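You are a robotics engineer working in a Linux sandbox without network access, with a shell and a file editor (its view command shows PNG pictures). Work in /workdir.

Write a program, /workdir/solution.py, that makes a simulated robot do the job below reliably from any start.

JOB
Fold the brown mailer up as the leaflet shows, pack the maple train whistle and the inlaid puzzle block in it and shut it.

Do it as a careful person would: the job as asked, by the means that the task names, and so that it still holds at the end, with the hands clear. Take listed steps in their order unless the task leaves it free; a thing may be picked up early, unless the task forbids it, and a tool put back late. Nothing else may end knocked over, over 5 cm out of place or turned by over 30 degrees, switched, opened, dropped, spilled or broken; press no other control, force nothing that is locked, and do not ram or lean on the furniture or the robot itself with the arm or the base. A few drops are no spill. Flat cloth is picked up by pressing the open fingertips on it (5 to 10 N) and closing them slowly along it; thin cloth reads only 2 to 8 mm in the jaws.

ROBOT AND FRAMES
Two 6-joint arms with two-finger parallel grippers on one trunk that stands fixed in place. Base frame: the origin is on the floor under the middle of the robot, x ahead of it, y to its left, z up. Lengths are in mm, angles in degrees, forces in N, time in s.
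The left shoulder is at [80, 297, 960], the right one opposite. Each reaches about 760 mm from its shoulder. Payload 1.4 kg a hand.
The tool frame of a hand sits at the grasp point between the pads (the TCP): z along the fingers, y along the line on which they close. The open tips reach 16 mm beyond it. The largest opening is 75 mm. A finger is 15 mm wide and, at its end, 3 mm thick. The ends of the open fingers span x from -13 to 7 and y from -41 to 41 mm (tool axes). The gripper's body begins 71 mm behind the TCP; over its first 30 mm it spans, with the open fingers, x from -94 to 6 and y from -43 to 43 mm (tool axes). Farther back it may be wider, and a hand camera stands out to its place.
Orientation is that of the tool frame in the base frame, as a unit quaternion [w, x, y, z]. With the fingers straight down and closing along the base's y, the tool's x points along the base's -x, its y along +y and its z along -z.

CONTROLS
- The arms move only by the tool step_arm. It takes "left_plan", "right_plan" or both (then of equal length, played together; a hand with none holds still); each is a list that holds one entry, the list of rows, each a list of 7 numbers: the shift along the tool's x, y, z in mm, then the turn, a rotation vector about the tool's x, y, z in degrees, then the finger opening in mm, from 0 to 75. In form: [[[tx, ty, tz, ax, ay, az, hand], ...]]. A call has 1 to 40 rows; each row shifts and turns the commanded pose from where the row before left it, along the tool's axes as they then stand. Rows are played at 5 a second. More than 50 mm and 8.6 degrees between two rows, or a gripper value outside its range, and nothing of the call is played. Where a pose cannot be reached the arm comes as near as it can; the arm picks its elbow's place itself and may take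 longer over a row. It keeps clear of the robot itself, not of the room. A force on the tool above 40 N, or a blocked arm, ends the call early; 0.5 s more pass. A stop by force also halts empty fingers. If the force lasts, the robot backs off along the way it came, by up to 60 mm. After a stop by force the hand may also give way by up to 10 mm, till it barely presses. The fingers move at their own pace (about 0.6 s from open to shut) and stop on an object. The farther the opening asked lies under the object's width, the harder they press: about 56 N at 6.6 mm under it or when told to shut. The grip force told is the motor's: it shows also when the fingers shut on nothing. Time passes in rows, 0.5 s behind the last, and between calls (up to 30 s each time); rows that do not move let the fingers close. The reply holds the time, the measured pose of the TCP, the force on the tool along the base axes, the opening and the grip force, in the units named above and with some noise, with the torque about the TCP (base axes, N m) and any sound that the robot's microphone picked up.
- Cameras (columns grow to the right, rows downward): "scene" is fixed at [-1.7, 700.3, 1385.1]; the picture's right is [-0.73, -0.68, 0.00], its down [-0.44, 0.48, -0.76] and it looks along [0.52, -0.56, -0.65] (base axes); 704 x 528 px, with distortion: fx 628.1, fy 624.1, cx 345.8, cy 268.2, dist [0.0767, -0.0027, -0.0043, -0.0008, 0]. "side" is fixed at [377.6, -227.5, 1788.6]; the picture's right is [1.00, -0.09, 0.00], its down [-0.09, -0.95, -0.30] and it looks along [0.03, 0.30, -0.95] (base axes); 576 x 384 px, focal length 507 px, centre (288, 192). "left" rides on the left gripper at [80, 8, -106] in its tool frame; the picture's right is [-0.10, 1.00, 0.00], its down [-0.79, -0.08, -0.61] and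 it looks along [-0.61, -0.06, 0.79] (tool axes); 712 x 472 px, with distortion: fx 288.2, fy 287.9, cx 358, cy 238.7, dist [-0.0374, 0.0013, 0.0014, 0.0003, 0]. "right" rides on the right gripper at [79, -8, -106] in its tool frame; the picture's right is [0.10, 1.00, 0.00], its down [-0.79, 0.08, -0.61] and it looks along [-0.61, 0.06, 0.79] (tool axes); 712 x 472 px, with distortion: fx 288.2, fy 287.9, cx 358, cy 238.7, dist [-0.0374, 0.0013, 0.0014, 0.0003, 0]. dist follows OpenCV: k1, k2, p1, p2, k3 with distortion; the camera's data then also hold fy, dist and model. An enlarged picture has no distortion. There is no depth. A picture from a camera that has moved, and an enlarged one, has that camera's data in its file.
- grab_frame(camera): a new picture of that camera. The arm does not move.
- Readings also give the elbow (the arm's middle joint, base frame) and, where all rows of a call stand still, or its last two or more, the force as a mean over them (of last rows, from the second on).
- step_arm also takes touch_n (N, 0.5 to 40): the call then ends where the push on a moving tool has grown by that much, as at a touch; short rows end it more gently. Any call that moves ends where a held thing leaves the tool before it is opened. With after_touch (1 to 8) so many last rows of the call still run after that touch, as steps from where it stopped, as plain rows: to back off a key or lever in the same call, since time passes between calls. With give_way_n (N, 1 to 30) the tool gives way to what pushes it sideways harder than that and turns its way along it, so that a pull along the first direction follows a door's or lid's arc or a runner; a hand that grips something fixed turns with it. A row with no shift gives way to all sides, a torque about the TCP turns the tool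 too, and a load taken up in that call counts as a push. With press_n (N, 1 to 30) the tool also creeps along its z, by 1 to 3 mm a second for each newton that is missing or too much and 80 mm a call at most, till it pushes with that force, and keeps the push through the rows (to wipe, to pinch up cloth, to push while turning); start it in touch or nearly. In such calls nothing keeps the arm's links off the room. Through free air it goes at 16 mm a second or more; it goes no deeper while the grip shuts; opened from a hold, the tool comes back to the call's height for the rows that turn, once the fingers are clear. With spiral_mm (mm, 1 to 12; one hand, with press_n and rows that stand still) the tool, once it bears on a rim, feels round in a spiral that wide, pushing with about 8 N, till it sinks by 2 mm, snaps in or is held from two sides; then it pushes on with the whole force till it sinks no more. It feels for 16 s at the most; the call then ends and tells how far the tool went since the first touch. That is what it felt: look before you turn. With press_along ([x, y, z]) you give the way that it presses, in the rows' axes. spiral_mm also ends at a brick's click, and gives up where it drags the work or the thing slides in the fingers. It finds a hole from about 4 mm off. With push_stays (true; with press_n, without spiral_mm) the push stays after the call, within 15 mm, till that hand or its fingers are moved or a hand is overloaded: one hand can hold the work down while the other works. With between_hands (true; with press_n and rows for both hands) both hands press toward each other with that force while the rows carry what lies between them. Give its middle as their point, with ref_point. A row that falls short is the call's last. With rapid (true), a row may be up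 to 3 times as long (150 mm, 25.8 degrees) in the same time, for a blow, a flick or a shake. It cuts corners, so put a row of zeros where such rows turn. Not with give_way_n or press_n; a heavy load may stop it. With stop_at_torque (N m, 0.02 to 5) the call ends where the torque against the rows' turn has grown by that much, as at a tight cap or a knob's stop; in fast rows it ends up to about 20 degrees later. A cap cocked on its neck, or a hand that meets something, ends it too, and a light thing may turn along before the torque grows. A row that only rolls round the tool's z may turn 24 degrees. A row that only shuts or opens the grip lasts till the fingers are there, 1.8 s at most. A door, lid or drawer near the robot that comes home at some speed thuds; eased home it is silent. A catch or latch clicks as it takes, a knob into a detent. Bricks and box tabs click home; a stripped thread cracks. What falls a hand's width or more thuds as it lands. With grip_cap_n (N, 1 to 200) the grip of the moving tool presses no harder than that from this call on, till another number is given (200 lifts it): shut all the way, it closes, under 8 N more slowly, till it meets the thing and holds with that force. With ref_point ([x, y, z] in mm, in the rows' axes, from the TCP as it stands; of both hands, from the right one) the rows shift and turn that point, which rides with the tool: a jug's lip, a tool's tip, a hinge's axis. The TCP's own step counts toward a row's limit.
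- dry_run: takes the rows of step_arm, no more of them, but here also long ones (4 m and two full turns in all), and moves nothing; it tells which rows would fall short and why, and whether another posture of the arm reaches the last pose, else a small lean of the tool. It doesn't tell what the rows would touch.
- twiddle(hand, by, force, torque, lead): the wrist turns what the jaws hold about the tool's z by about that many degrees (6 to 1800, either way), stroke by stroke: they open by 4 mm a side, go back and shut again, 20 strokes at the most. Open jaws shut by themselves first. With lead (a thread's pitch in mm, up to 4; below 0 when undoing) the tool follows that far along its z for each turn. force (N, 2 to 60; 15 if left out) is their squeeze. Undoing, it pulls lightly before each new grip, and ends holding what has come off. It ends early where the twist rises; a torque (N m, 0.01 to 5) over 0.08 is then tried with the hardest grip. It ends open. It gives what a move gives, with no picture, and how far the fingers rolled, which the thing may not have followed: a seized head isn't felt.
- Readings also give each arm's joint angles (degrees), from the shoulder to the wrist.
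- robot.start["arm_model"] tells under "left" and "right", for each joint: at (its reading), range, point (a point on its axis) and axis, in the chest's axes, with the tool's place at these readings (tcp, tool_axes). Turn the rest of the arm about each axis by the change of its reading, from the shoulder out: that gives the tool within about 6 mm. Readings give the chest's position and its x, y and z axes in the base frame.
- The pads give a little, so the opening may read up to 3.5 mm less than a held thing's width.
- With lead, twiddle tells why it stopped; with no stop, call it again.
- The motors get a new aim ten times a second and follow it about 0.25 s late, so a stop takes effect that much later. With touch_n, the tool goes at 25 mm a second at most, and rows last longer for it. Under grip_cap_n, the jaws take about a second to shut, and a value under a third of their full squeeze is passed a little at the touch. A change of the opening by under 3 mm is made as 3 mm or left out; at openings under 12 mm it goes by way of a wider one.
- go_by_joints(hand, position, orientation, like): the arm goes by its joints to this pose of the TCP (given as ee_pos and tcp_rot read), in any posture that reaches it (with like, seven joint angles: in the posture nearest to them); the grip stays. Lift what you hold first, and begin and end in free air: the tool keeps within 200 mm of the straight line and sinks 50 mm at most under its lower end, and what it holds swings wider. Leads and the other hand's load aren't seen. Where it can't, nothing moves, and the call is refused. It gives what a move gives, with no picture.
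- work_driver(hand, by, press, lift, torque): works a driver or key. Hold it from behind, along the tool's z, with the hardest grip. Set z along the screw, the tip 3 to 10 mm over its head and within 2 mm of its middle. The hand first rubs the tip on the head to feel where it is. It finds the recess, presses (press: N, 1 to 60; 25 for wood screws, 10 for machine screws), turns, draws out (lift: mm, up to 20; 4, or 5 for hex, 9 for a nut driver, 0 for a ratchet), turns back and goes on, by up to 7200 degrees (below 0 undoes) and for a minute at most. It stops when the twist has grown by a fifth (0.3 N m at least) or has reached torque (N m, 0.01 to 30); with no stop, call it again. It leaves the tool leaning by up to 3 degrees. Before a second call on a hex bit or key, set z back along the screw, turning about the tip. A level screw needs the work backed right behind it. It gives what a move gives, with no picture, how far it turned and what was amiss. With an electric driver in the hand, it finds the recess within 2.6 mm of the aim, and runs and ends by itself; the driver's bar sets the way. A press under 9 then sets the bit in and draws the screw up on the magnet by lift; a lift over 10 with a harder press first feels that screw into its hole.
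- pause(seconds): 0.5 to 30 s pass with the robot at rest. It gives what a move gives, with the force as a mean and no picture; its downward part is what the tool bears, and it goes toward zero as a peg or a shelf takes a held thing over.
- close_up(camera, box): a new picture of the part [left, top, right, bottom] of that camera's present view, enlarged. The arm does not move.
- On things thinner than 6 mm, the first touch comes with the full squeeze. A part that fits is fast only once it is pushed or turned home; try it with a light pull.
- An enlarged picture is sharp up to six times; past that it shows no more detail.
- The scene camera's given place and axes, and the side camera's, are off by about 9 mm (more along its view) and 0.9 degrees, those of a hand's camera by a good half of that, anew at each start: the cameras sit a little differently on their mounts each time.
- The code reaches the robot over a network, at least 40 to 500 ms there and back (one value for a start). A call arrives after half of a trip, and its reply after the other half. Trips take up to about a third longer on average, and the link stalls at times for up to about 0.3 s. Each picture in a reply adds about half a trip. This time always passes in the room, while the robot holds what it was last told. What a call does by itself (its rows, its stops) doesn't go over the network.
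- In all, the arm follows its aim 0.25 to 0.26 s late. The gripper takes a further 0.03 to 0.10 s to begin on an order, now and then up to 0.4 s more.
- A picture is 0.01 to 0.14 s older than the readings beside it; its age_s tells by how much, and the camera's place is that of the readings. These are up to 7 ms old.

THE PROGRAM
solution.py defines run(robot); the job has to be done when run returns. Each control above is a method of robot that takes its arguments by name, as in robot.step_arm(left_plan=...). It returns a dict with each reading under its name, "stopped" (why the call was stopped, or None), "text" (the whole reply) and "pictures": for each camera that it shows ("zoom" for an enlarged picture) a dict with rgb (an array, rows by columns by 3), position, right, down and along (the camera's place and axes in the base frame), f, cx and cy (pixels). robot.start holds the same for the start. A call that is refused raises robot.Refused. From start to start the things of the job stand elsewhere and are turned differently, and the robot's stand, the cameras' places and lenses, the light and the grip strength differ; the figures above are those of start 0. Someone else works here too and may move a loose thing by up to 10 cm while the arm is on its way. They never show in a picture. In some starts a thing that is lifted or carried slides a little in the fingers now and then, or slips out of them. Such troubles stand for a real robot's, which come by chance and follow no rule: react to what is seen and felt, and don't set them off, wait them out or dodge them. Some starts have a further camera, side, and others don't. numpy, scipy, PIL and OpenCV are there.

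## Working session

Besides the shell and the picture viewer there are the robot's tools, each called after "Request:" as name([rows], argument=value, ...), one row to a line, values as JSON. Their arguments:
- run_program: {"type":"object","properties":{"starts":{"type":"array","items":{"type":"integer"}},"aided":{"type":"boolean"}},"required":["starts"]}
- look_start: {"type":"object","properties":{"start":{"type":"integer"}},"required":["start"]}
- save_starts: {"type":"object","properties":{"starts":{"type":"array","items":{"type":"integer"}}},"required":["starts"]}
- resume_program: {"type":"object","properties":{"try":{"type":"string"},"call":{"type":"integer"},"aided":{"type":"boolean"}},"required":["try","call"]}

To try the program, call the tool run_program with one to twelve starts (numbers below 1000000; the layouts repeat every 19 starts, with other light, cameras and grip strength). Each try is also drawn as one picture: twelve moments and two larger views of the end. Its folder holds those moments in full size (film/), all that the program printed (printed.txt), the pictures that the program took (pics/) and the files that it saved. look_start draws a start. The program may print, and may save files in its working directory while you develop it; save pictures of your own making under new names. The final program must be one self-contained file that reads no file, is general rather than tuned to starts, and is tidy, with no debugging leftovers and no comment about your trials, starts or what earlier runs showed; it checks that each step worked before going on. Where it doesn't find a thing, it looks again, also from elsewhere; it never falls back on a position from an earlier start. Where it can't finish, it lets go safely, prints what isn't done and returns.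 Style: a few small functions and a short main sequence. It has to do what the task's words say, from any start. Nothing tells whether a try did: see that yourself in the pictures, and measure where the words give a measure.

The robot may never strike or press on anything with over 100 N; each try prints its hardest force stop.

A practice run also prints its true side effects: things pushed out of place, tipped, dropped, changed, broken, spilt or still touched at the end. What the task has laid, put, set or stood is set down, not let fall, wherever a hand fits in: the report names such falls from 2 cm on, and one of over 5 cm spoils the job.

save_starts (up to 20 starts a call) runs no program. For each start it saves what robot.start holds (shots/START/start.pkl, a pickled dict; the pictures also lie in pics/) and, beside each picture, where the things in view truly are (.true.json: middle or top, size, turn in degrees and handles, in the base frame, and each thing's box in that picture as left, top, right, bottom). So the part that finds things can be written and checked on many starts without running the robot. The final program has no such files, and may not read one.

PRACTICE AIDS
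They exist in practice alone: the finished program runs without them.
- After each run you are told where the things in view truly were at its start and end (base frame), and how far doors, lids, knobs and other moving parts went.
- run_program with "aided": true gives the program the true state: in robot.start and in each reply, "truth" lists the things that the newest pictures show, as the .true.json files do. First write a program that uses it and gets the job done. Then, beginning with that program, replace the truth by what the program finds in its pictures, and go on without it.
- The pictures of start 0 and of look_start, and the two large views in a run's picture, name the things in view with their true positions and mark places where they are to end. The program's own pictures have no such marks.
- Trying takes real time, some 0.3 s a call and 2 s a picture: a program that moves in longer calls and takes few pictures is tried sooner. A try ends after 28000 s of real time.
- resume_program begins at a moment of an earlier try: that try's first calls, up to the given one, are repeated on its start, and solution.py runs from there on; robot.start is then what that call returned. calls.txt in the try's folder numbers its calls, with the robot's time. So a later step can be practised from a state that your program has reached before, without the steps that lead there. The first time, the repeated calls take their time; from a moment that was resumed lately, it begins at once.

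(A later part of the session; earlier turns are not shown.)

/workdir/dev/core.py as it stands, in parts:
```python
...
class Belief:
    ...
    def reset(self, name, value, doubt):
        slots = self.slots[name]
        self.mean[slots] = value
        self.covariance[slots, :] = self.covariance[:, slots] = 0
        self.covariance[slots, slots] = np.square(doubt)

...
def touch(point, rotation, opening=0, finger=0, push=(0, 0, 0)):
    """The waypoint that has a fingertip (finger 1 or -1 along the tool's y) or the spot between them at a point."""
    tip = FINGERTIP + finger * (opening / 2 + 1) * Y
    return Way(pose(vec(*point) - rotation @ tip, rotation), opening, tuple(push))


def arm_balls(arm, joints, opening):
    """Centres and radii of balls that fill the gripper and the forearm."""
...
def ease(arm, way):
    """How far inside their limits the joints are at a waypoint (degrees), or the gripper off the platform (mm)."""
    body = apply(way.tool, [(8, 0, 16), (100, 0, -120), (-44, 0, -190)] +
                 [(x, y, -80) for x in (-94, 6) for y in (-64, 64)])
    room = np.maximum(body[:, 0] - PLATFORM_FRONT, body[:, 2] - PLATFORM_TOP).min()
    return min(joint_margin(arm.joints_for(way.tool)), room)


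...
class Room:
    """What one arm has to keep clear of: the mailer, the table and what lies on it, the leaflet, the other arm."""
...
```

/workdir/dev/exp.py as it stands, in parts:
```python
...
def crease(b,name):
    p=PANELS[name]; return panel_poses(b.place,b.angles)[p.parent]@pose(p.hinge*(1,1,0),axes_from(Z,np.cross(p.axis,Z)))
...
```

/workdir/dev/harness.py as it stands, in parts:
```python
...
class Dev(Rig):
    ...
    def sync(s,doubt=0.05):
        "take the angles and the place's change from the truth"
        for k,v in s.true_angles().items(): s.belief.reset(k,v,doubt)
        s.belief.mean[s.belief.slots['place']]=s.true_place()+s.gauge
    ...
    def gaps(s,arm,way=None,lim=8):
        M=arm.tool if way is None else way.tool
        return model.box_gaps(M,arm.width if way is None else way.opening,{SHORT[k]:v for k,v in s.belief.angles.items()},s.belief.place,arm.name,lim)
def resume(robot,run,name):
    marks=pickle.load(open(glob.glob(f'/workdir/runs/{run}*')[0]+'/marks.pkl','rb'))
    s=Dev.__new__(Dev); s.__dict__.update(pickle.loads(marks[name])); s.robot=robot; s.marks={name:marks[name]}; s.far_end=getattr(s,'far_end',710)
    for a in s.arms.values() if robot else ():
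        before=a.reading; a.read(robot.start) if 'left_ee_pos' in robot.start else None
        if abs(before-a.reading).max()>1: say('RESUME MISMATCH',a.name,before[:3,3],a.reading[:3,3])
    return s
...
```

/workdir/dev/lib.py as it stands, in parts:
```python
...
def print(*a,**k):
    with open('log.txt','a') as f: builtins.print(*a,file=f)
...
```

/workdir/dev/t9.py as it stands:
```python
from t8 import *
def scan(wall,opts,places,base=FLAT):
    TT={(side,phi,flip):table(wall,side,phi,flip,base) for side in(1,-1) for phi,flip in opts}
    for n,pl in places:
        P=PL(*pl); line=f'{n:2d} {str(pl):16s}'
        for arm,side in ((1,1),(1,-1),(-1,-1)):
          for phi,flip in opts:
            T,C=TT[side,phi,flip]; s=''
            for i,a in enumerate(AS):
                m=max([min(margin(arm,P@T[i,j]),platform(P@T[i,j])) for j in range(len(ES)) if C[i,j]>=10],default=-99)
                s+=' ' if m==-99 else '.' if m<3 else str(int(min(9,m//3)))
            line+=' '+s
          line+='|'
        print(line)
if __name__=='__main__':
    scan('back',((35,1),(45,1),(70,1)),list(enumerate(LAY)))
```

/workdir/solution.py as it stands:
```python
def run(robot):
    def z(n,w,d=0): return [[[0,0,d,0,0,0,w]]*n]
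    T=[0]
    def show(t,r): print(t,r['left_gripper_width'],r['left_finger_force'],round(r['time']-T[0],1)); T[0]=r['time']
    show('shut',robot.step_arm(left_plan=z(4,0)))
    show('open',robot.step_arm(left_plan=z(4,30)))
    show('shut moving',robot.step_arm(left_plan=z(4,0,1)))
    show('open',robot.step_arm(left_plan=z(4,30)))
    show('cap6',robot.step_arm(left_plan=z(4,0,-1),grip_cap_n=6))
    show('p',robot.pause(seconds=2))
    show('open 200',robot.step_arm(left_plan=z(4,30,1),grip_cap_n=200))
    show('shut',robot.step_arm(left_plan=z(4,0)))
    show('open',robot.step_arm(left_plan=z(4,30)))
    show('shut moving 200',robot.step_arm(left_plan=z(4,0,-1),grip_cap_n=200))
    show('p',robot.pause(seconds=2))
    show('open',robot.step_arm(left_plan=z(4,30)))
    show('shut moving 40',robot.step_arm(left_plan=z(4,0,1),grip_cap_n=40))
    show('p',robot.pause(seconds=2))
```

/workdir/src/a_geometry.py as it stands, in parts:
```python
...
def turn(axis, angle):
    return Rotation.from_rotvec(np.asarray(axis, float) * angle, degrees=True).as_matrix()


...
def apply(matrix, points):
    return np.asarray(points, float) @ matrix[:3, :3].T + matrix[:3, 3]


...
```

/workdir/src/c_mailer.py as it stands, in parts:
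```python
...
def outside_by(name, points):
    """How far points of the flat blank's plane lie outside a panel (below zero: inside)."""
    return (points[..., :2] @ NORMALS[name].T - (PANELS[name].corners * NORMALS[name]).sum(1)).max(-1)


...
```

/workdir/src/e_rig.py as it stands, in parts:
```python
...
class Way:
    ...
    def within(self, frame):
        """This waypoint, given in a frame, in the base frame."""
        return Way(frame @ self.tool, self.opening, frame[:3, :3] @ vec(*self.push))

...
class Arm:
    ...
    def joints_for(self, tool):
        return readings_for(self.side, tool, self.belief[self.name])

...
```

```bash
cd /workdir; cat runs/031_start9/solution.py; cut -c1-170 runs/031_start9/log.txt | sed -n 10,45p; cat runs/032_start9/solution.py | sed -n 3,8p;  cut -c1-170 runs/032_start9/log.txt | head -20; cat runs/029_start9/solution.py
```

```text
import sys; sys.path.insert(0,'/workdir/dev')
from exp import *
def run(robot):
    rig=resume(robot,'020','cal'); L,R=rig.left,rig.right
    for k in range(2):
        pry(rig,L,'left back ear',83,55.3,top=52)
        if not robot or rig.true_angles()['left back ear']>15: break
    else: return
    rig.mark('pried')
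    pinch_fold(rig,L,'back',1,grasp(1,1,27,47,90,-1),[(0,42),(20,50),(40,55),(58,60)],0,[(40,45)],to=(345,170,10))
    rig.mark('stage1')
    if robot and rig.true_angles()['back']<15: return
    pinch_fold(rig,L,'back',1,grasp(1,1,40,34,40,1),[(55,10),(70,10),(90,0),(110,-10),(130,-25),(145,-30)],25,[(120,-10),(100,0),(85,10)])
    rig.mark('stage2')
up [ 9.8 82.8 67.8] [-60.6  83.1  93.4] 75.0 [ 2.  4. -1.] Lb=31 | [409. 167.   8.] z742 t0
MARK pried 43 t=101 Lb=31 | [409. 167.   8.] z742 t0
tip height 7.147633221542833
[44] out l[ 80.5 144.8  36.3] F[0 0 1] w30 Lb=31 | [409. 167.   8.] z742 t0
[45] at l[ 82.9 118.8  21.5] F[0 0 1] w30 Lb=31 | [409. 167.   8.] z742 t0
[46] shut l[ 82.6 117.2  23.3] F[1 1 0] w2 Lb=41 | [409. 166.   8.] z741 t0
[47] dragged l[ 85.1 120.1  23.2] F[2 0 0] w2 Lb=41 | [344. 165.  10.] z742 t0
[48] (20, 50) l[ 69.6 118.4  31.8] F[3 1 2] w2 B=17 Lb=49 | [339. 165.  11.] z741 t0
      want [ 71.4 115.2  31.7]
[49] (40, 55) l[ 57.1 115.9  37.2] F[-1  3  5] w2 B=38 Lb=53 | [341. 164.  12.] z741 t0
      want [ 59.3 113.1  35.4]
[50] (58, 60) l[ 46.9 111.3  38. ] F[-2  2  7] w2 B=57 Lb=56 | [346. 160.  13.] z741 t0
      want [ 47.5 110.7  34.6]
[51] (40, 45) l[ 61.2 118.8  34.8] F[-1  0  4] w2 B=39 Lb=43 | [341. 162.  11.] z741 t0
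[52] open l[ 60.3 118.7  33.6] F[-1 -1  1] w30 B=22 Lb=33 | [336. 159.  14.] z742 t0
[53] away l[ 43.5 149.1  54.3] F[ 0 -2 -1] w30 B=22 Lb=32 | [336. 159.  14.] z742 t0
MARK stage1 53 t=123 B=22 Lb=32 | [336. 159.  14.] z742 t0
tip height 18.09752102963762
[58] out l[ 99.7 124.9  43.9] F[1 0 0] w30 B=22 Lb=32 | [336. 159.  14.] z742 t0
[59] at l[ 84.7 110.2  31.2] F[ 2  1 -1] w30 B=22 Lb=32 | [336. 159.  14.] z742 t0
[60] shut l[ 73.7 113.5  37.7] F[2 0 0] w2 B=51 Lb=14 | [323. 154.   8.] z742 t1
[61] (70, 10) l[ 64.8 113.9  39.1] F[2 0 2] w2 B=66 Lb=16 | [323. 153.   8.] z741 t0
      want [ 66.4 114.9  32.2]
[62] (90, 0) l[ 57.8 113.5  38.5] F[1 0 0] w2 B=87 Lb=8 | [324. 153.   7.] z741 t0
      want [ 59.  115.2  32.8]
[63] (110, -10) l[ 49.1 114.5  36.3] F[2 1 1] w2 B=107 Lb=-3 | [323. 152.   7.] z742 t0
      want [ 51.6 114.9  32.2]
[64] (130, -25) l[ 42.4 113.2  34.8] F[1 1 2] w2 B=127 Lb=-19 | [322. 152.   8.] z741 t0
      want [ 45.4 113.3  31. ]
[65] (145, -30) l[ 37.4 111.5  32.7] F[2 1 1] w2 B=140 Lb=-24 Rb=-6 | [323. 150.   8.] z742 t0
      want [ 39.1 112.5  27.8]
[66] held l[ 37.  111.5  32.2] F[1 1 2] w2 B=141 Lb=-24 Rb=-10 | [323. 150.   8.] z742 t0
[67] (120, -10) l[ 45.6 115.8  31.9] F[-1 -2  2] w2 B=119 Rb=-1 | [318. 155.   3.] z742 t1
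[68] (100, 0) l[ 59.3 117.9  36.5] F[-1  0  2] w2 B=102 LO=2 LT=3 Lf=1 Lb=2 Rb=-1 | [340. 155.  11.] z754 t5
[69] (85, 10) l[ 64.  118.5  36.6] F[-1  1  3] w2 B=87 LO=2 LT=2 Lf=2 Lb=3 Rb=-1 | [362. 151.  22.] z753 t5
[70] open l[ 62.1 117.3  36.8] F[-1  0  1] w30 B=82 LO=1 LT=1 Lf=1 Lb=3 Rb=-1 | [363. 151.  22.] z742 t0
def run(robot):
    rig=resume(robot,'031','stage1'); L,R=rig.left,rig.right
    pinch_fold(rig,L,'back',1,grasp(1,1,40,34,40,1),[(55,10),(70,10),(90,0),(110,-10),(130,-25),(145,-30),(145,-30,(420,165,-12)),20,(120,-20),(100,-10),(90,-5)])
    rig.mark('B')
    for k in range(3):
        pry(rig,L,'left front ear',-83,55.3,top=52); rig.fake('left front ear',30)
tip height 18.09752102963762
[57] out l[ 99.8 124.5  44.6] F[-2  0  0] w30 B=22 Lb=32 | [336. 159.  14.] z742 t0
[58] at l[ 85.1 110.6  29.6] F[ 2  1 -1] w30 B=22 Lb=32 | [336. 159.  14.] z742 t0
[59] shut l[ 73.4 113.3  36.3] F[ 2  0 -1] w2 B=52 Lb=14 | [325. 156.   9.] z743 t1
[60] (70, 10) l[ 66.3 120.1  36.8] F[2 0 0] w2 B=66 Lb=15 | [325. 156.   9.] z741 t0
[61] (90, 0) l[ 58.1 120.3  40.3] F[2 1 1] w2 B=87 Lb=8 | [326. 155.   8.] z743 t1
[62] (110, -10) l[ 49.5 120.1  38.9] F[2 1 1] w2 B=108 Lb=-3 | [325. 153.   9.] z743 t1
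[63] (130, -25) l[ 46.2 118.2  34.4] F[1 1 1] w2 B=128 Lb=-23 | [330. 150.  14.] z741 t0
[64] (145, -30) l[ 38.9 118.3  32.4] F[2 1 2] w2 B=141 Lb=-26 Rb=-7 | [330. 148.  13.] z742 t0
[65] (145, -30, (420, 165, -12)) l[ 38.8 115.6  30.9] F[-2 -1  3] w2 B=143 Lb=-28 Rb=-14 | [413. 159. -12.] z742 t0
[66] held l[ 39.3 115.6  30.9] F[-3 -1  3] w2 B=143 Lb=-28 Rb=-14 | [413. 159. -12.] z741 t0
[67] (120, -20) l[ 48.1 117.7  35.1] F[-4 -2  1] w2 B=119 Lb=-19 Rb=-1 | [416. 162. -13.] z741 t0
[68] (100, -10) l[ 56.1 118.2  36.2] F[-3 -1  2] w2 B=100 Lb=-9 Rb=-1 | [417. 163. -13.] z742 t0
[69] (90, -5) l[ 59.5 119.1  36.3] F[ 0 -1  2] w2 B=91 Lb=-4 Rb=-1 | [418. 163. -13.] z742 t0
[70] open l[ 59.6 119.2  32.8] F[2 2 0] w24 B=84 Lb=-4 Rb=-1 | [418. 163. -13.] z741 t0
!! reach 71 (-14, 0, 'left', [-16.0, 88.0, 13.0, 101.0, 57.0, 52.0])
   >> 71 stopped in row 5 (left hand): the force on the tool passed its limit at 40 N (the readings are from after the stop); the commanded pose is now the measured one
[71] away l[ 83.9 156.5  16.2] F[-3 -1  0] w24 B=81 Lb=-4 Rb=-1 | [419. 164. -13.] z742 t0
MARK B 71 t=179 B=81 Lb=-4 Rb=-1 | [419. 164. -13.] z742 t0
pry left front ear (90, 90) 37
import sys; sys.path.insert(0,'/workdir/dev')
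from harness import *
def run(robot):
    rig=resume(robot,'025','pried'); L,R=rig.left,rig.right
    rig.sync(); P=rig.belief.place
    H=lambda z,f=0:touch((48,20,z),aim(-90,70),75,push=(0,0,-f)).within(P)
    rot=turn(Y,-30)@aim(90,50); sg=70
    def S(a,f=0):
        c,s=cos_sin(a); n=vec(s,0,c); p=vec(-59,-70,1.5)+59*vec(-c,0,s)-6*n; c,s=cos_sin(max(a,sg))
        return touch(p-14*vec(-c,0,s),rot,push=f*n).within(P)
    travel(rig,L,H(18),80); travel(rig,R,S(23).shifted(P[:3,0]*-15),80); rig.settle(L,R); rig.st('hover',L,R)
    rig.move({L:[H(4),H(4,18)]},pace=8,rest=2); rig.st('down',L,R)
    def sweep(angles,f):
        for a in angles:
            for k in range(4):
                w=S(a,f); rig.move({R:[w]},pace=8,rest=0)
                lag=(apply(w.tool,FINGERTIP)-apply(R.tool,FINGERTIP))@P[:3,:3]@vec(cos_sin(a)[1],0,cos_sin(a)[0])
                f=np.clip(f+.2*lag,0,14)
                if lag<4: break
            if a>130: rig.st(f'{a} k{k} f{f:.1f} lag{lag:.0f}',R)
            if lag>=4: break
        return f
    rig.move({R:[S(23)]},pace=8)
    f=sweep(range(30,139,12),3.5)
    rig.mark('over')
    for t in (20,60,150,None):
        rig.move({R:[S(a,k) for a,k in ((120,3),(100,1),(80,0),(60,0),(45,0))]},rest=2,pace=10); rig.st('out',R)
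        if t is None: break
        rig.move({R:[S(60),S(72)]},pace=10); sweep(range(84,139,9),2)
        for i in range(0,t,30): rig.call('pause',seconds=min(30,t-i))
        rig.st(f'held {t}',R)
    for i in range(2): rig.call('pause',seconds=20); rig.st('free',R)
    rig.mark('held')
```

```bash
cd /workdir; cat > solution.py <<'E'
def run(robot):
    def z(n,w,d=0): return [[[0,0,d,0,0,0,w]]*n]
    T=[0]
    def show(t,r): print(t,r['left_gripper_width'],r['left_finger_force'],round(r['time']-T[0],1)); T[0]=r['time']
    show('nudge',robot.step_arm(left_plan=z(2,0,1),grip_cap_n=100))
    show('open',robot.step_arm(left_plan=z(4,30)))
    show('shut',robot.step_arm(left_plan=z(4,0)))
    show('open',robot.step_arm(left_plan=z(4,30)))
    show('out',robot.step_arm(left_plan=z(4,30,-15)))
    show('shut',robot.step_arm(left_plan=z(4,0)))
    show('p',robot.pause(seconds=2))
E
```

```text
(no output)
```

Request:
resume_program(try="033_start9", call=59, aided=true)

```text
start 9: the program ran to its end; ended at 150 s after 7 calls; force stops 0; side effects: none; picture: runs/037_start9/film.png
truly, at the start (base frame, mm): brown mailer middle [409.0, 166.0, 741.0], turned -82.0 degrees; maple train whistle middle [441.0, -247.0, 752.0], turned -82.0 degrees; brown mailer inside top [413.0, 167.0, 743.0], turned -82.0 degrees; inlaid puzzle block middle [528.0, -239.0, 752.0], turned -89.0 degrees; brown mailer front wall middle [322.0, 154.0, 741.0], turned to 0.0 degrees (shut 90.0, open 0.0); brown mailer right front ear middle [340.0, 34.0, 741.0], turned to -0.0 degrees (shut 90.0, open 0.0); brown mailer left front ear middle [305.0, 274.0, 741.0], turned to -0.0 degrees (shut 90.0, open 0.0); brown mailer right outer wall middle [427.0, 40.0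, 741.0], turned to -0.0 degrees (shut 90.0, open 0.0); brown mailer right wall top middle [432.0, 7.0, 741.0], turned to 0.0 degrees (shut 90.0, open 0.0); brown mailer left outer wall middle [390.0, 293.0, 741.0], turned to -0.0 degrees (shut 90.0, open 0.0); brown mailer back wall middle [497.0, 179.0, 741.0], turned to -0.0 degrees (shut 90.0, open 0.0); brown mailer right inner wall middle [437.0, -25.0, 741.0], turned to 0.0 degrees (shut 90.0, open 0.0); brown mailer left wall top middle [386.0, 326.0, 741.0], turned to 0.0 degrees (shut 90.0, open 0.0); brown mailer right back ear middle [513.0, 59.0, 741.0], turned to 0.0 degrees (shut 90.0, open 0.0); brown mailer left inner wall middle [381.0, 357.0, 741.0], turned to 0.0 degrees (shut 90.0, open 0.0); brown mailer left back ear middle [478.0, 299.0, 741.0], turned to 0.0 degrees (shut 90.0, open 0.0)
truly, at the end (base frame, mm): brown mailer middle [318.0, 157.0, 742.0], turned -83.0 degrees; maple train whistle middle [441.0, -247.0, 752.0], turned -82.0 degrees; brown mailer inside top [322.0, 157.0, 743.0], turned -83.0 degrees; inlaid puzzle block middle [528.0, -239.0, 752.0], turned -89.0 degrees; brown mailer left back ear middle [382.0, 283.0, 766.0], turned to 29.9 degrees (shut 90.0, open 0.0); brown mailer left wall top middle [299.0, 317.0, 742.0], turned to 0.0 degrees (shut 90.0, open 0.0); brown mailer left inner wall middle [295.0, 349.0, 742.0], turned to 0.0 degrees (shut 90.0, open 0.0); brown mailer left outer wall middle [303.0, 284.0, 742.0], turned to 0.3 degrees (shut 90.0, open 0.0); brown mailer left lid wing middle [468.0, 284.0, 794.0], turned to 0.2 degrees (shut 90.0, open 0.0); brown mailer left front ear middle [217.0, 267.0, 742.0], turned to 0.1 degrees (shut 90.0, open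 0.0); brown mailer back wall middle [403.0, 167.0, 755.0], turned to 27.3 degrees (shut 90.0, open 0.0); brown mailer lid middle [480.0, 176.0, 794.0], turned to -1.2 degrees (shut 90.0, open 0.0); brown mailer tuck flap middle [554.0, 184.0, 830.0], turned to -0.0 degrees (shut 90.0, open 0.0); brown mailer front wall middle [230.0, 147.0, 742.0], turned to 0.5 degrees (shut 90.0, open 0.0); brown mailer right lid wing middle [493.0, 68.0, 794.0], turned to 0.0 degrees (shut 90.0, open 0.0); brown mailer right back ear middle [415.0, 46.0, 754.0], turned to 0.1 degrees (shut 90.0, open 0.0)
truly, parts that move: brown mailer front wall turns from 90 (shut) to 0 (open) degrees: 0 at the start, 0 to 0.5 on the way, 0.5 at the end; brown mailer right front ear turns from 90 (shut) to 0 (open) degrees: -0 at the start, -0 to -0 on the way, -0 at the end; brown mailer left front ear turns from 90 (shut) to 0 (open) degrees: -0 at the start, -0 to 0.1 on the way, 0.1 at the end; brown mailer right outer wall turns from 90 (shut) to 0 (open) degrees: -0 at the start, -0 to -0 on the way, -0 at the end; brown mailer right wall top turns from 90 (shut) to 0 (open) degrees: 0 at the start, 0 to 0 on the way, 0 at the end; brown mailer left outer wall turns from 90 (shut) to 0 (open) degrees: -0 at the start, -0 to 0.7 on the way, 0.3 at the end; brown mailer back wall turns from 90 (shut) to 0 (open) degrees: -0 at the start, -0 to 67.4 on the way, 27.3 at the end; brown mailer right inner wall turns from 90 (shut) to 0 (open) degrees: 0 at the start, 0 to 0 on the way, 0 at the end
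nudge 5.8 9.7 139.4
open 29.8 0.1 1.7
shut 2.1 53.2 1.6
open 30.1 0.0 1.6
out 30.1 0.0 1.5
shut 0.0 39.3 1.6
p 0.0 39.5 2.7
```

```bash
cd /workdir; cat dev/model.py | sed -n 1,200p | cut -c1-220 | head -110; python3 dev/mont.py 033 -g 'film/*.png' -r 6:12
```

```text
from geo import *
import cv2
from scipy.spatial import ConvexHull, cKDTree
from scipy.spatial.distance import cdist
def mir(p): return [(x,-y) for x,y in p][::-1]
def sym(p): return p+mir(p)
EAR=[(62,95),(116,95),(114,125.5),(100,150.3),(66,150.3),(62,147)]
PAN={'base':(None,None,None,sym([(59,98.2),(-59,98.2)])),
 'F':('base',(-59,0),(0,1),sym([(-59,95.7),(-118.3,95.7)])),
 'B':('base',(59,0),(0,-1),sym([(118.5,95.7),(59,95.7)])),
 'lid':('B',(118.3,0),(0,-1),sym([(233.7,88),(118.5,88)])),
 'tuck':('lid',(233.7,0),(0,-1),sym([(286.5,60),(284,71),(276,80),(264,82.7),(233.7,82.7)]))}
for s,k in ((1,'L'),(-1,'R')):
    m=(lambda p:p) if s>0 else mir
    PAN[k+'O']=('base',(0,98.2*s),(s,0),m([(60.6,98.2),(60.6,157.5),(-60.6,157.5),(-60.6,98.2)]))
    PAN[k+'T']=(k+'O',(0,157.3*s),(s,0),m([(56.6,157.3),(56.6,164),(-56.6,164),(-56.6,157.3)]))
    PAN[k+'I']=(k+'T',(0,164*s),(s,0),m([(56.3,164),(53.6,222),(-53.6,222),(-56.3,164)]))
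    PAN[k+'f']=('F',(0,95*s),(s,0),m([(-x,y) for x,y in EAR][::-1]))
    PAN[k+'b']=('B',(0,95*s),(s,0),m(EAR))
    PAN[k+'W']=('lid',(0,87.7*s),(s,0),m([(121.5,88),(227,88),(209.5,137.5),(170.5,137.5),(154,129.5),(141,121),(132,113),(126,105),(122.3,96)]))
def frames(ang,B=np.eye(4)):
    out={}
    for k,(par,p,ax,_) in PAN.items():
        if par is None: out[k]=B; continue
        R=rot([*ax,0],ang.get(k,0)); c=A([*p,1.5]); out[k]=out[par]@T(c-R@c,R)
    return out
def hull_points(V,step):
    H=ConvexHull(V); pts=[]
    for t in H.simplices:
        a,b,c=V[t]; n=max(1,int(np.ceil(max(np.linalg.norm(a-b),np.linalg.norm(a-c),np.linalg.norm(b-c))/step)))
        i,j=np.meshgrid(np.arange(n+1),np.arange(n+1)); ok=i+j<=n
        pts.append(a+np.outer(i[ok]/n,b-a)+np.outer(j[ok]/n,c-a))
    pts=np.vstack(pts); _,u=np.unique(np.round(pts/(step*.7)),axis=0,return_index=True)
    return np.vstack([pts[u],V])
def boxV(x,y,z): return A([(a,b,c) for a in x for b in y for c in z],float)
SEC=[(16,-4,2.3,0),(0,-18,4.5,0),(-13,-30,7,0),(-40,-58,18,1.5),(-52,-90,23,2.5),(-60,-94,26,3),(-71,-94,26,3)]
FINGER=[np.vstack([boxV((x,8),(yi,yo),(z,)) for z,x,yo,yi in SEC[i:i+2]]) for i in range(len(SEC)-1)]
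ring=lambda r,z:A([(-44+r*np.cos(a),r*np.sin(a),z) for a in np.arange(12)*np.pi/6])
BODY={'plate':boxV((-94,6),(-43,43),(-71,-92)),'motor':np.vstack([ring(30,-92),ring(30,-195)]),'plug':boxV((-94,-72),(-16,16),(-92,-111)),
      'stalk':boxV((-15,80),(-12,12),(-118,-129)),'cam':boxV((-12,12),(-12,12),(-12,12))@rot([0,1,0],-37.5).T+[87,0,-118]}
FP=np.vstack([hull_points(V,3 if i<3 else 5) for i,V in enumerate(FINGER)]); BP={k:hull_points(V*A([1,1.6 if k=='cam' else 1,1]),8) for k,V in BODY.items()}
def gripper_parts(g): return {'f+':FP+[0,g/2,0],'f-':(FP+[0,g/2,0])*[1,-1,1],**BP}
def spheres(hand,q):
    P,ax,M=links(hand,q); O,S,E,Pp,W,_=P; n=ax[1]; ya=ax[4]*SIDE[hand]
    fo=unit(Pp-E); a=rot(n,13.77)@fo; K=Pp-245*a
    out=[]
    for u,v,r in ((S,E,40),(E,K,42),(K,Pp,35),(Pp-20*n,Pp+20*n,36),(W+25*ya,W+50*ya,36),(Pp,W+50*ya,30)):
        for t in np.linspace(0,1,int(np.linalg.norm(u-v)/20)+2): out.append([*(u+(v-u)*t),r])
    return A(out)
def robot_cloud(hand,M,g,coarse=True):
    pts=np.vstack(list(gripper_parts(g).values()))
    if coarse: pts=pts[::5]
    q=ik(hand,M); S=spheres(hand,q) if q is not None else np.zeros((0,4))
    return tf(M,pts),S
def arm_gap(Ml,gl,Mr,gr):
    (pl,sl),(pr,sr)=robot_cloud('left',Ml,gl),robot_cloud('right',Mr,gr)
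    d=cKDTree(pl).query(pr)[0].min()
    for p,s in ((pl,sr),(pr,sl)):
        if len(s): d=min(d,(cdist(p,s[:,:3])-s[:,3]).min())
    if len(sl) and len(sr): d=min(d,(cdist(sl[:,:3],sr[:,:3])-sl[:,3:]-sr[:,3]).min())
    return d
def body_gap(hand,M):
    p,s=robot_cloud(hand,M,75); s=s[-14:]
    f=lambda p:np.where((p[:,0]<160)&(p[:,2]<868),np.maximum(p[:,0]-160,p[:,2]-868),np.hypot(np.maximum(p[:,0]-160,0),np.maximum(p[:,2]-868,0)))
    return min(f(p).min(),(f(s)-s[:,3]).min() if len(s) else 999)
def panel_dist(k,Fk,pts):
    """signed distance of points to panel k"""
    L=tf(inv(Fk),pts); V=A(PAN[k][3],float); E=np.roll(V,-1,0)-V; N=np.column_stack([E[:,1],-E[:,0]]); N/=np.linalg.norm(N,axis=1)[:,None]
    if ((V.mean(0)-V[0])@N[0])>0: N=-N
    d2=((L[:,None,:2]-V)*N).sum(2).max(1); dz=np.abs(L[:,2]-1.5)-1.5
    return np.where((d2<0)&(dz<0),np.maximum(d2,dz),np.hypot(np.maximum(d2,0),np.maximum(dz,0)))
def box_gaps(M,g,ang,B=np.eye(4),hand=None,lim=12):
    Fs=frames(ang,B); out={}
    for part,pts in gripper_parts(g).items():
        W=tf(M,pts)
        for k in PAN:
            d=panel_dist(k,Fs[k],W); i=d.argmin()
            if d[i]<lim and d[i]<out.get(k,(99,))[0]: out[k]=(round(float(d[i]),1),part,pts[i].round().astype(int).tolist())
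        z=tf(inv(B),W)[:,2].min()
        if z<lim and z<out.get('table',(99,))[0]: out['table']=(round(float(z),1),part)
    if hand and ik(hand,M) is not None:
        S=spheres(hand,ik(hand,M))
        for k in PAN:
            d=(panel_dist(k,Fs[k],S[:,:3])-S[:,3]).min()
            if d<lim: out[k+'/arm']=round(float(d))
    return out
def draw(ang,B,hands,eye,size=460,span=520,centre=(20,0,60)):
    """orthographic z-buffer-free sketch; hands: {hand:(M,g)}"""
    v=-unit(eye); r=unit(np.cross(v,[0,0,1.] if abs(v[2])<.99 else [1,0,0])); d=np.cross(v,r); Rb=B[:3,:3]; v,r,d=Rb@v,Rb@r,Rb@d; c=tf(B,centre)
    P=[];C=[]
    for k,Fk in frames(ang,B).items():
        V=A(PAN[k][3],float); lo,hi=V.min(0),V.max(0); G=np.stack(np.meshgrid(np.arange(lo[0],hi[0],.7),np.arange(lo[1],hi[1],.7)),-1).reshape(-1,2); G=np.column_stack([G,np.full(len(G),1.5)])
        E=np.roll(V,-1,0)-V; N=np.column_stack([E[:,1],-E[:,0]]); N/=np.linalg.norm(N,axis=1)[:,None]
        if ((V.mean(0)-V[0])@N[0])>0: N=-N
        e=((G[:,None,:2]-V)*N).sum(2).max(1); G=G[e<0]; e=e[e<0]
        sh=.55+.45*abs(Fk[:3,2]@unit([.3,.5,.8])); P.append(tf(Fk,G)); C.append(np.where(e[:,None]>-1.5,A([30,50,70]),A([120,175,215])*sh))
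    for h,(M,g) in hands.items():
        col=A([200,110,60] if h=='left' else [70,70,210]); global DENSE
        if 'DENSE' not in globals(): DENSE=(np.vstack([hull_points(V,.9) for V in FINGER]),np.vstack([hull_points(V,1) for V in BODY.values()]))
        pts=np.vstack([DENSE[0]+[0,g/2,0],(DENSE[0]+[0,g/2,0])*[1,-1,1],DENSE[1]]); W=tf(M,pts); P.append(W); C.append(col*np.clip(.75-((W-M[:3,3])@v)[:,None]/250+.12*np.sin(pts[:,2:]/3),.25,1.2))
        q=ik(h,M)
        if q is not None:
            u=np.random.default_rng(0).normal(size=(1500,3)); u/=np.linalg.norm(u,axis=1)[:,None]
            for s in spheres(h,q)[-22:]: P.append(s[:3]+u*s[3]); C.append(np.tile(col*.8,(len(u),1)))
    P=np.vstack(P)-c; C=np.vstack(C); o=np.argsort(-(P@v)); P=P[o]; C=C[o]
    x=(P@r*size/span+size/2).astype(int); y=(P@d*size/span+size/2).astype(int); ok=(x>=0)&(y>=0)&(x<size)&(y<size)
    im=np.full((size,size,3),235,np.uint8); im[y[ok],x[ok]]=np.clip(C[ok],0,255); return im
/workdir/runs/033_start9 6
```

View /workdir/my/m.png

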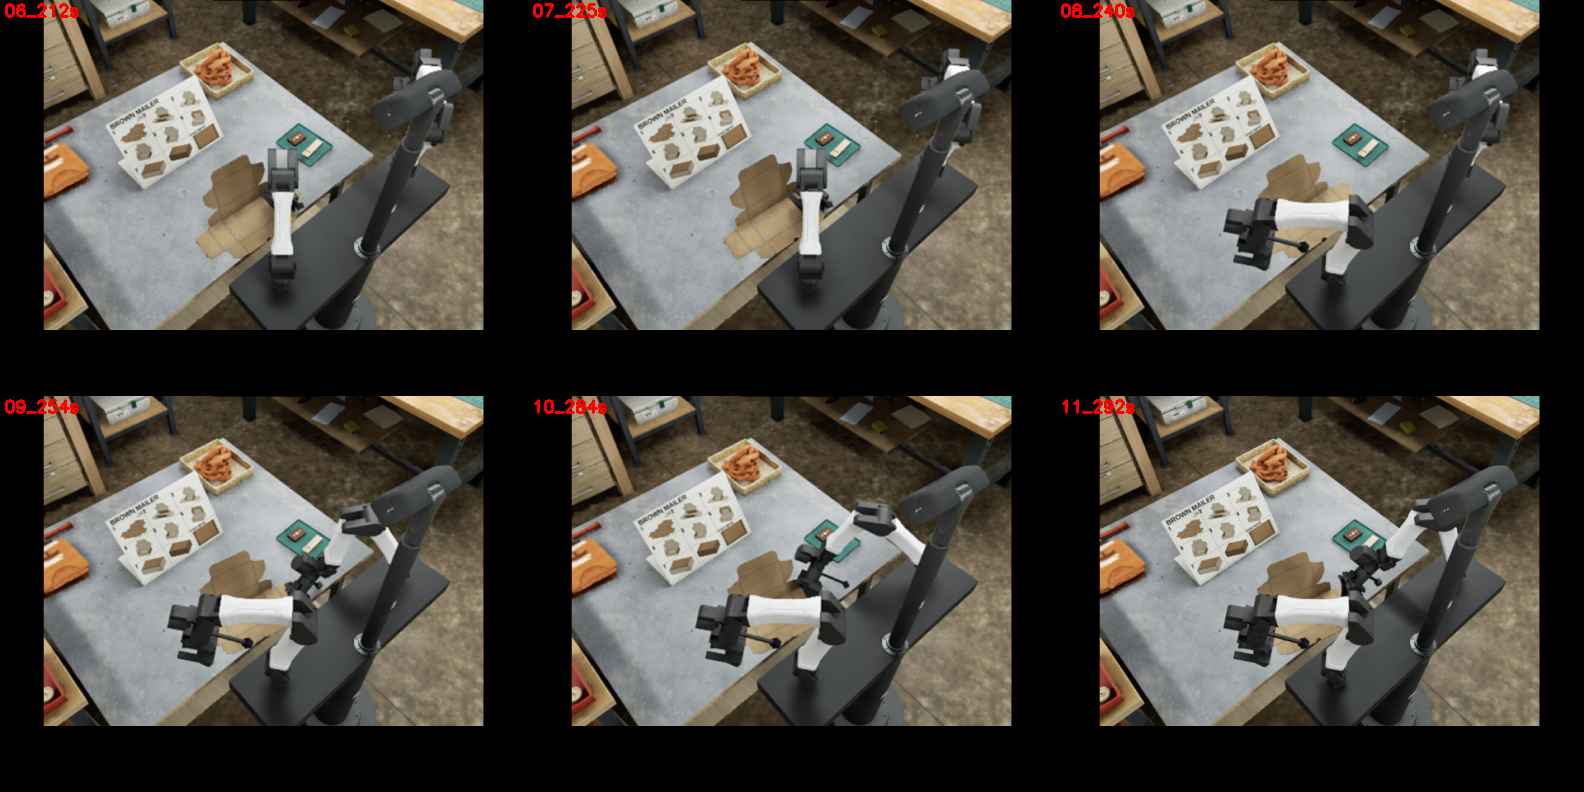

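```bash
cd /workdir; cat > dev/t14.py <<'E'
from exp import *
rig=resume(None,'033','B'); rig.sync(); L=rig.left
C=crease(rig.belief,'right front ear'); y=83
for hd in ((-90,100),(-90,90),(-90,70),(-90,110)):
  for lean in (0,25,52):
    rot=turn(Y,lean)@aim(*hd); w=touch((10,y,3),rot,60,np.sign(rot[0,1])).within(C)
    print(hd,lean,round(ease(L,w)),{k:v for k,v in rig.gaps(L,w,40).items() if k.split('/')[0] in('B','lid','tuck','LW','RW','Lb','Rb')})
E
cd dev; python3 t14.py
```

```text
(-90, 100) 0 33 {'B': (38.9, 'f+', [-94, 33, -68]), 'lid': (38.2, 'plate', [-94, 38, -92]), 'RW': (37.6, 'plug', [-94, -16, -111]), 'Rb': (39.2, 'plate', [-94, 23, -71]), 'lid/arm': 36, 'RW/arm': 10}
(-90, 100) 25 38 {'B': (36.1, 'f+', [-94, 56, -71]), 'lid': (36.2, 'plate', [-94, 43, -92]), 'RW': (39.5, 'plug', [-94, -16, -106]), 'lid/arm': 5, 'tuck/arm': 6, 'RW/arm': 12}
(-90, 100) 52 34 {'B': (31.3, 'f+', [-94, 56, -71]), 'lid': (33.3, 'plug', [-94, 16, -111]), 'B/arm': 39, 'lid/arm': -4, 'tuck/arm': 21, 'LW/arm': 40}
(-90, 90) 0 8 {}
(-90, 90) 25 13 {'lid/arm': 40, 'tuck/arm': 40}
(-90, 90) 52 17 {'lid/arm': 31, 'tuck/arm': 38}
(-90, 70) 0 -33 {}
(-90, 70) 25 -29 {}
(-90, 70) 52 -26 {}
(-90, 110) 0 36 {'B': (22.3, 'plate', [-94, 36, -90]), 'lid': (21.4, 'plug', [-94, 16, -111]), 'Rb': (22.8, 'plate', [-94, 22, -87]), 'RW': (17.7, 'plug', [-94, -3, -111]), 'tuck': (30.5, 'motor', [-70, 15, -195]), 'lid/arm': 17, 'tuck/arm': 13, 'RW/arm': -22}
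(-90, 110) 25 50 {'B': (19.8, 'plate', [-94, 43, -92]), 'lid': (17.5, 'plug', [-94, 16, -111]), 'Rb': (25.6, 'plate', [-94, 0, -82]), 'RW': (19.2, 'plug', [-94, -10, -111]), 'tuck': (21.2, 'motor', [-74, 0, -195]), 'lid/arm': -26, 'tuck/arm': -6, 'RW/arm': -14}
(-90, 110) 52 33 {'B': (15.2, 'plug', [-94, 16, -111]), 'lid': (14.4, 'motor', [-74, 0, -195]), 'Rb': (32.7, 'plate', [-94, -23, -71]), 'RW': (28.3, 'plate', [-94, -43, -92]), 'tuck': (38.3, 'motor', [-66, -19, -195]), 'B/arm': 12, 'lid/arm': -34, 'tuck/arm': 2, 'LW/arm': 31}
```

```bash
cd /workdir; cut -c1-170 runs/032_start9/log.txt | sed -n 20,60p; sed -n 8,20p runs/032_start9/solution.py; cat dev/t13.py; cat dev/layouts.py | cut -c1-200; python3 - <<'E'
import json,glob
for s in range(19):
    t={}
    for f in glob.glob(f'/workdir/shots/{s}/pics/*.true.json'):
        d=json.load(open(f))
        for k in (d if isinstance(d,list) else d.get('things',d)): t[k['name']]=k
    print(s,{n:(v.get('centre',v.get('top')),v.get('yaw')) for n,v in t.items() if 'mailer ' not in n})
E
```

```text
pry left front ear (90, 90) 37
!! reach 72 (-7, 0, 'left', [-16.0, 83.0, 16.0, 94.0, 56.0, 52.0])
down [  8.6 -83.5   4.2] [-65.7 -83.2   0.5] 74.4 [ 1.  0. 14.] B=90 lid=1 Lb=-4 LW=1 Rb=-1 | [331. 144.  24.] z741 t0
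shut [ -9.6 -82.1   0.9] [-46.8 -82.3   0.8] 37.2 [-1. -2.  8.] B=84 lid=1 Lb=-4 LW=1 Rb=-1 | [330. 144.  24.] z741 t0
52 [ -0.7 -84.3   1.6] [ -0.7 -84.3   1.6] 0.0 [-5. -1.  5.] B=90 lid=1 Lb=-4 LW=2 Rb=-1 | [322.  45.  35.] z742 t0
up [  9.7 -84.5  69.7] [-60.4 -84.7  94.8] 74.5 [ 0.  0. -1.] B=84 lid=1 Lb=-4 LW=1 Rb=-1 | [321.  45.  36.] z741 t0
pry left front ear (90, 120) 2
!! platform 80 left -2
   >> 80 left hand out of reach, approached as far as the arm can: row 12 (row 12: the arm would meet the robot's body; short by 13.0 mm and 4.0 degrees)
!! platform 81 left -2
   >> 81 left hand out of reach, approached as far as the arm can: row 1 (row 1: the arm would meet the robot's body; short by 8.0 mm and 1.0 degrees)
down [  9.7 -72.8  79.5] [-64.6 -69.5  74. ] 74.5 [ 1.  2. -1.] B=89 Lb=-4 LW=2 Rb=-1 | [312. -21.  75.] z741 t0
!! platform 82 left 0
   >> 82 left hand out of reach, approached as far as the arm can: row 1 (row 1: the arm would meet the robot's body; short by 35.0 mm and 2.0 degrees)
shut [  5.8 -73.4  79.7] [-59.5 -70.6  74.7] 65.5 [ 3.  1. -0.] B=86 Lb=-4 LW=2 Rb=-1 | [312. -21.  75.] z741 t0
!! platform 83 left 1
52 [-12.3 -75.4   6.1] [-12.3 -75.4   6.1] 0.0 [-4. -0.  8.] B=99 lid=1 LT=-1 Lb=-2 LW=2 Rb=-1 | [406. -46. -89.] z742 t0
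!! platform 85 left 2
   >> 85 left hand out of reach, approached as far as the arm can: row 2 (row 2: the arm would meet the robot's body; short by 10.0 mm and 6.0 degrees)
up [  6.7 -85.5  24. ] [-45.4 -85.6  77.9] 75.0 [ 3.  1. -1.] B=92 lid=1 LT=-1 Lb=-2 LW=1 Rb=-1 | [407. -45. -89.] z741 t0
pry left front ear (90, 70) 27
   >> 86 left hand out of reach, approached as far as the arm can: row 1 (row 1: the arm would meet the robot's body; short by 29.0 mm and 1.0 degrees)
down [  8.5 -80.4   3.6] [-66.1 -80.4  -0.2] 74.7 [ 0.  1. 13.] F=1 B=84 Lb=-2 LW=1 Rf=1 Rb=-1 | [ 455. -108.  -89.] z741 t0
shut [-11.2 -79.5   0.9] [-44.1 -79.8   0.6] 32.9 [-0. -1.  9.] F=1 B=84 Lb=-2 LW=1 Rf=1 Rb=-1 | [ 455. -108.  -89.] z741 t0
52 [  8.4 -83.8   0.8] [  8.4 -83.8   0.8] 0.0 [-5.  1.  6.] F=1 B=84 Lb=-2 LW=1 Rf=1 Rb=-1 | [ 455. -108.  -89.] z741 t0
up [  7.8 -80.5  76. ] [-62.  -81.6 102.9] 74.8 [ 3. -2. -0.] F=1 B=85 lid=1 Lb=-2 LW=1 Rf=1 Rb=-1 | [ 456. -107.  -89.] z741 t0
        pry(rig,L,'left front ear',-83,55.3,top=52); rig.fake('left front ear',30)
        if rig.true_angles()['left front ear']>20: break
    else: return
    rig.mark('pried')
    pinch_fold(rig,L,'front',1,grasp(-1,1,40,35,46,1),[(0,42),(20,35),(40,25),(60,10,(400,165,-10)),(90,-5,(370,165,-8)),(120,-20),(140,-30),25,(120,-20),(100,-10,(385,165,0)),(85,-5)])
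    rig.mark('F')
from t9 import *
def show(wall,phi,flip,places,base=FLAT,rng=range(16),arm=-1,side=-1,**k):
    T,C=table(wall,side,phi,flip,base,**k); print(wall,phi,flip,'   '.join(f'{str(p):15s}' for p in places))
    for i in rng:
        line=f'{AS[i]:3d} '
        for pl in places:
            P=PL(*pl); s=''
            for j in range(len(ES)):
                m=min(margin(arm,P@T[i,j]),platform(P@T[i,j])); s+=(' ' if C[i,j]<5 else '.' if m<3 else str(int(min(9,m//3))))
            line+=s+' | '
        print(line)
if __name__=='__main__':
  ps=[(x,y,h) for x in (360,390) for y in (150,230) for h in (0,12)]
  for phi in (45,55):
    show('front',phi,-1,ps,{**FLAT,'back':84},r=40,d=36)
import json,glob,numpy as np
from geo import *
def truth(s):
    d={}
    for f in glob.glob(f'/workdir/shots/{s}/pics/*.true.json'):
        for t in json.load(open(f))['things']: d[t['name'].replace('brown mailer ','')]=t
    return d
if __name__=='__main__':
  for s in range(19):
    d=truth(s); m=d.get('brown mailer'); t=d.get('order tray')
    if not m: print(s,list(d)); continue
    B=T([*m['centre'][:2],740],rot([0,0,1],m['yaw']+90))
    others=[(k,v['centre'],v.get('size')) for k,v in d.items() if 'moves' not in v and k not in('brown mailer','inside','order tray','maple train whistle','inlaid puzzle block')]
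    print(s,m['centre'][:2],(m['yaw']+90+180)%360-180,'tray',t and (t['centre'][:2],t['size'][:2],t['yaw'],tf(inv(B),t['centre']).round()[:2]),[ (d[k]['centre'][:2],d[k]['yaw']) for k in('maple train 
0 {'brown mailer': ([315.0, 253.0, 741.0], -114.0), 'maple train whistle': ([444.0, -148.0, 752.0], -48.0), 'inlaid puzzle block': ([511.0, -93.0, 752.0], -55.0)}
1 {'brown mailer': ([330.0, 99.0, 741.0], -103.0), 'maple train whistle': ([310.0, -261.0, 752.0], 172.0), 'inlaid puzzle block': ([293.0, -346.0, 752.0], 165.0), 'order tray': ([302.0, -305.0, 746.0], 169.0)}
2 {'brown mailer': ([371.0, 273.0, 741.0], -82.0), 'maple train whistle': ([478.0, -200.0, 752.0], -73.0), 'inlaid puzzle block': ([562.0, -179.0, 752.0], -80.0)}
3 {'brown mailer': ([468.0, 237.0, 741.0], -53.0), 'maple train whistle': ([461.0, -93.0, 752.0], -146.0), 'inlaid puzzle block': ([506.0, -168.0, 752.0], -153.0), 'order tray': ([485.0, -132.0, 746.0], -149.0)}
4 {'brown mailer': ([332.0, 276.0, 741.0], -74.0), 'maple train whistle': ([468.0, -176.0, 752.0], -11.0), 'inlaid puzzle block': ([490.0, -92.0, 752.0], -18.0)}
5 {'brown mailer': ([389.0, 175.0, 741.0], -127.0), 'maple train whistle': ([487.0, -255.0, 752.0], -12.0), 'inlaid puzzle block': ([510.0, -171.0, 752.0], -19.0)}
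6 {'brown mailer': ([397.0, 57.0, 741.0], -103.0), 'maple train whistle': ([540.0, -360.0, 752.0], -71.0), 'inlaid puzzle block': ([623.0, -336.0, 752.0], -78.0)}
7 {'brown mailer': ([264.0, 111.0, 741.0], -87.0), 'maple train whistle': ([251.0, -220.0, 752.0], -139.0), 'inlaid puzzle block': ([305.0, -288.0, 752.0], -146.0)}
8 {'brown mailer': ([329.0, 240.0, 741.0], -68.0), 'maple train whistle': ([450.0, -77.0, 752.0], -133.0), 'inlaid puzzle block': ([511.0, -139.0, 752.0], -140.0)}
9 {'brown mailer': ([409.0, 166.0, 741.0], -82.0), 'maple train whistle': ([441.0, -247.0, 752.0], -82.0), 'inlaid puzzle block': ([528.0, -239.0, 752.0], -89.0)}
10 {'brown mailer': ([467.0, 205.0, 741.0], -58.0), 'maple train whistle': ([543.0, -120.0, 752.0], 130.0), 'inlaid puzzle block': ([473.0, -172.0, 752.0], 123.0)}
11 {'brown mailer': ([356.0, 51.0, 741.0], -96.0), 'maple train whistle': ([396.0, -294.0, 752.0], -162.0), 'inlaid puzzle block': ([418.0, -378.0, 752.0], -169.0), 'order tray': ([407.0, -337.0, 746.0], -165.0)}
12 {'brown mailer': ([367.0, 205.0, 741.0], -111.0), 'maple train whistle': ([352.0, -146.0, 752.0], -132.0), 'inlaid puzzle block': ([413.0, -207.0, 752.0], -139.0)}
13 {'brown mailer': ([299.0, 222.0, 741.0], -95.0), 'maple train whistle': ([495.0, -179.0, 752.0], 46.0), 'inlaid puzzle block': ([436.0, -115.0, 752.0], 39.0)}
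14 {'brown mailer': ([303.0, 160.0, 741.0], -83.0), 'maple train whistle': ([448.0, -312.0, 752.0], -37.0), 'inlaid puzzle block': ([504.0, -246.0, 752.0], -44.0)}
15 {'brown mailer': ([418.0, 30.0, 741.0], -86.0), 'maple train whistle': ([463.0, -294.0, 752.0], 124.0), 'inlaid puzzle block': ([389.0, -339.0, 752.0], 117.0), 'order tray': ([425.0, -318.0, 746.0], 121.0)}
16 {'brown mailer': ([325.0, 108.0, 741.0], -86.0), 'maple train whistle': ([295.0, -268.0, 752.0], -96.0), 'inlaid puzzle block': ([381.0, -283.0, 752.0], -103.0), 'order tray': ([340.0, -276.0, 746.0], -99.0)}
17 {'brown mailer': ([472.0, 242.0, 741.0], -129.0), 'maple train whistle': ([500.0, -187.0, 752.0], -30.0), 'inlaid puzzle block': ([547.0, -113.0, 752.0], -37.0)}
18 {'brown mailer': ([276.0, 164.0, 741.0], -64.0), 'maple train whistle': ([346.0, -246.0, 752.0], -117.0), 'inlaid puzzle block': ([421.0, -289.0, 752.0], -124.0), 'order tray': ([385.0, -268.0, 746.0], -120.0)}
```

```bash
cd /workdir; cat > dev/t14.py <<'E'
from exp import *
rig=resume(None,'033','B'); rig.sync(); L,R=rig.left,rig.right
def lidgap(arm,w):
    room=Room(rig,arm); room.panels={k:v for k,v in room.panels.items() if k in('back','lid','tuck','left wing','right wing','left back ear','right back ear')}
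    c,r=arm_balls(arm,arm.joints_for(w.tool),w.opening)
    return min((np.hypot(np.maximum(outside_by(n,apply(b,c)),0),apply(b,c)[:,2]-1.5)-1.5-r).min() for n,b in room.panels.items())
for pl in [(x,y,h) for x in (380,410) for y in (150,210,270) for h in (-10,5,20,35)]:
  rig.belief.reset('place',pl,.1); out=[]
  for name,y in (('right front ear',83),('left front ear',-83)):
    C=crease(rig.belief,name)
    for arm in (L,R):
      best=(-99,)
      for hd in [(h,p) for h in (90,-90) for p in range(50,125,5)]:
        e=g=99
        for lean in (0,25,52):
          rot=turn(Y,lean)@aim(*hd); w=touch((10,y,3),rot,60,np.sign(rot[0,1])).within(C)
          e=min(e,ease(arm,w)); 
          if e>0: g=min(g,lidgap(arm,w))
        best=max(best,(round(min(e,g,15)-abs(hd[1]-90)/20),hd,round(e),round(g)))
      out.append(f'{name[0]}{arm.name[0]}:{best[1:]}')
  print(pl,*out)
E
cd dev; python3 t14.py
```

```text
(380, 150, -10) rl:((-90, 95), 34, 19) rr:((90, 120), -37, 99) ll:((90, 95), 31, 23) lr:((90, 105), -16, 99)
(380, 150, 5) rl:((-90, 95), 39, 28) rr:((90, 120), -9, 99) ll:((90, 95), 18, 25) lr:((90, 105), -16, 99)
(380, 150, 20) rl:((-90, 95), 37, 39) rr:((-90, 55), 15, 99) ll:((90, 90), 12, 46) lr:((90, 105), -16, 99)
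(380, 150, 35) rl:((90, 95), 24, 65) rr:((-90, 70), 27, 80) ll:((90, 90), 6, 47) lr:((90, 105), -16, 99)
(380, 210, -10) rl:((-90, 95), 35, 17) rr:((90, 120), -38, 99) ll:((90, 95), 39, 20) lr:((90, 105), -16, 99)
(380, 210, 5) rl:((-90, 95), 35, 22) rr:((-90, 50), -23, 99) ll:((90, 95), 29, 24) lr:((90, 105), -16, 99)
(380, 210, 20) rl:((-90, 95), 35, 32) rr:((-90, 50), 3, 99) ll:((90, 95), 18, 25) lr:((90, 105), -16, 99)
(380, 210, 35) rl:((90, 90), 15, 53) rr:((-90, 60), 22, 99) ll:((90, 95), 12, 30) lr:((90, 105), -16, 99)
(380, 270, -10) rl:((-90, 95), 35, 19) rr:((90, 120), -39, 99) ll:((90, 95), 35, 17) lr:((90, 105), -16, 99)
(380, 270, 5) rl:((-90, 95), 34, 18) rr:((-90, 50), -25, 99) ll:((90, 95), 41, 21) lr:((90, 105), -16, 99)
(380, 270, 20) rl:((-90, 95), 36, 24) rr:((-90, 60), -16, 99) ll:((90, 95), 23, 23) lr:((90, 105), -16, 99)
(380, 270, 35) rl:((-90, 95), 31, 34) rr:((-90, 50), 16, 99) ll:((90, 95), 16, 25) lr:((90, 105), -16, 99)
(410, 150, -10) rl:((-90, 95), 34, 19) rr:((-90, 50), -33, 99) ll:((90, 95), 28, 22) lr:((90, 105), -16, 99)
(410, 150, 5) rl:((-90, 95), 38, 27) rr:((90, 120), -12, 99) ll:((90, 90), 19, 42) lr:((90, 105), -16, 99)
(410, 150, 20) rl:((-90, 95), 38, 38) rr:((-90, 55), 27, 99) ll:((90, 80), 14, 62) lr:((-90, 110), -14, 99)
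(410, 150, 35) rl:((90, 95), 22, 65) rr:((-90, 70), 22, 80) ll:((90, 75), 5, 71) lr:((90, 70), 3, 80)
(410, 210, -10) rl:((-90, 95), 35, 17) rr:((-90, 55), -36, 99) ll:((90, 95), 38, 19) lr:((90, 105), -16, 99)
(410, 210, 5) rl:((-90, 95), 35, 21) rr:((-90, 50), -19, 99) ll:((90, 95), 25, 24) lr:((90, 105), -16, 99)
(410, 210, 20) rl:((-90, 95), 41, 31) rr:((-90, 50), -4, 99) ll:((90, 90), 18, 42) lr:((90, 105), -16, 99)
(410, 210, 35) rl:((90, 95), 16, 65) rr:((-90, 60), 16, 99) ll:((90, 80), 13, 62) lr:((90, 55), -14, 99)
(410, 270, -10) rl:((-90, 95), 38, 19) rr:((-90, 50), -36, 99) ll:((90, 95), 35, 17) lr:((90, 105), -16, 99)
(410, 270, 5) rl:((-90, 95), 34, 18) rr:((-90, 50), -22, 99) ll:((90, 95), 37, 21) lr:((90, 105), -16, 99)
(410, 270, 20) rl:((-90, 95), 36, 24) rr:((-90, 65), -16, 97) ll:((90, 95), 23, 24) lr:((90, 105), -16, 99)
(410, 270, 35) rl:((-90, 95), 38, 34) rr:((-90, 50), 10, 99) ll:((90, 90), 16, 43) lr:((90, 105), -16, 99)
```

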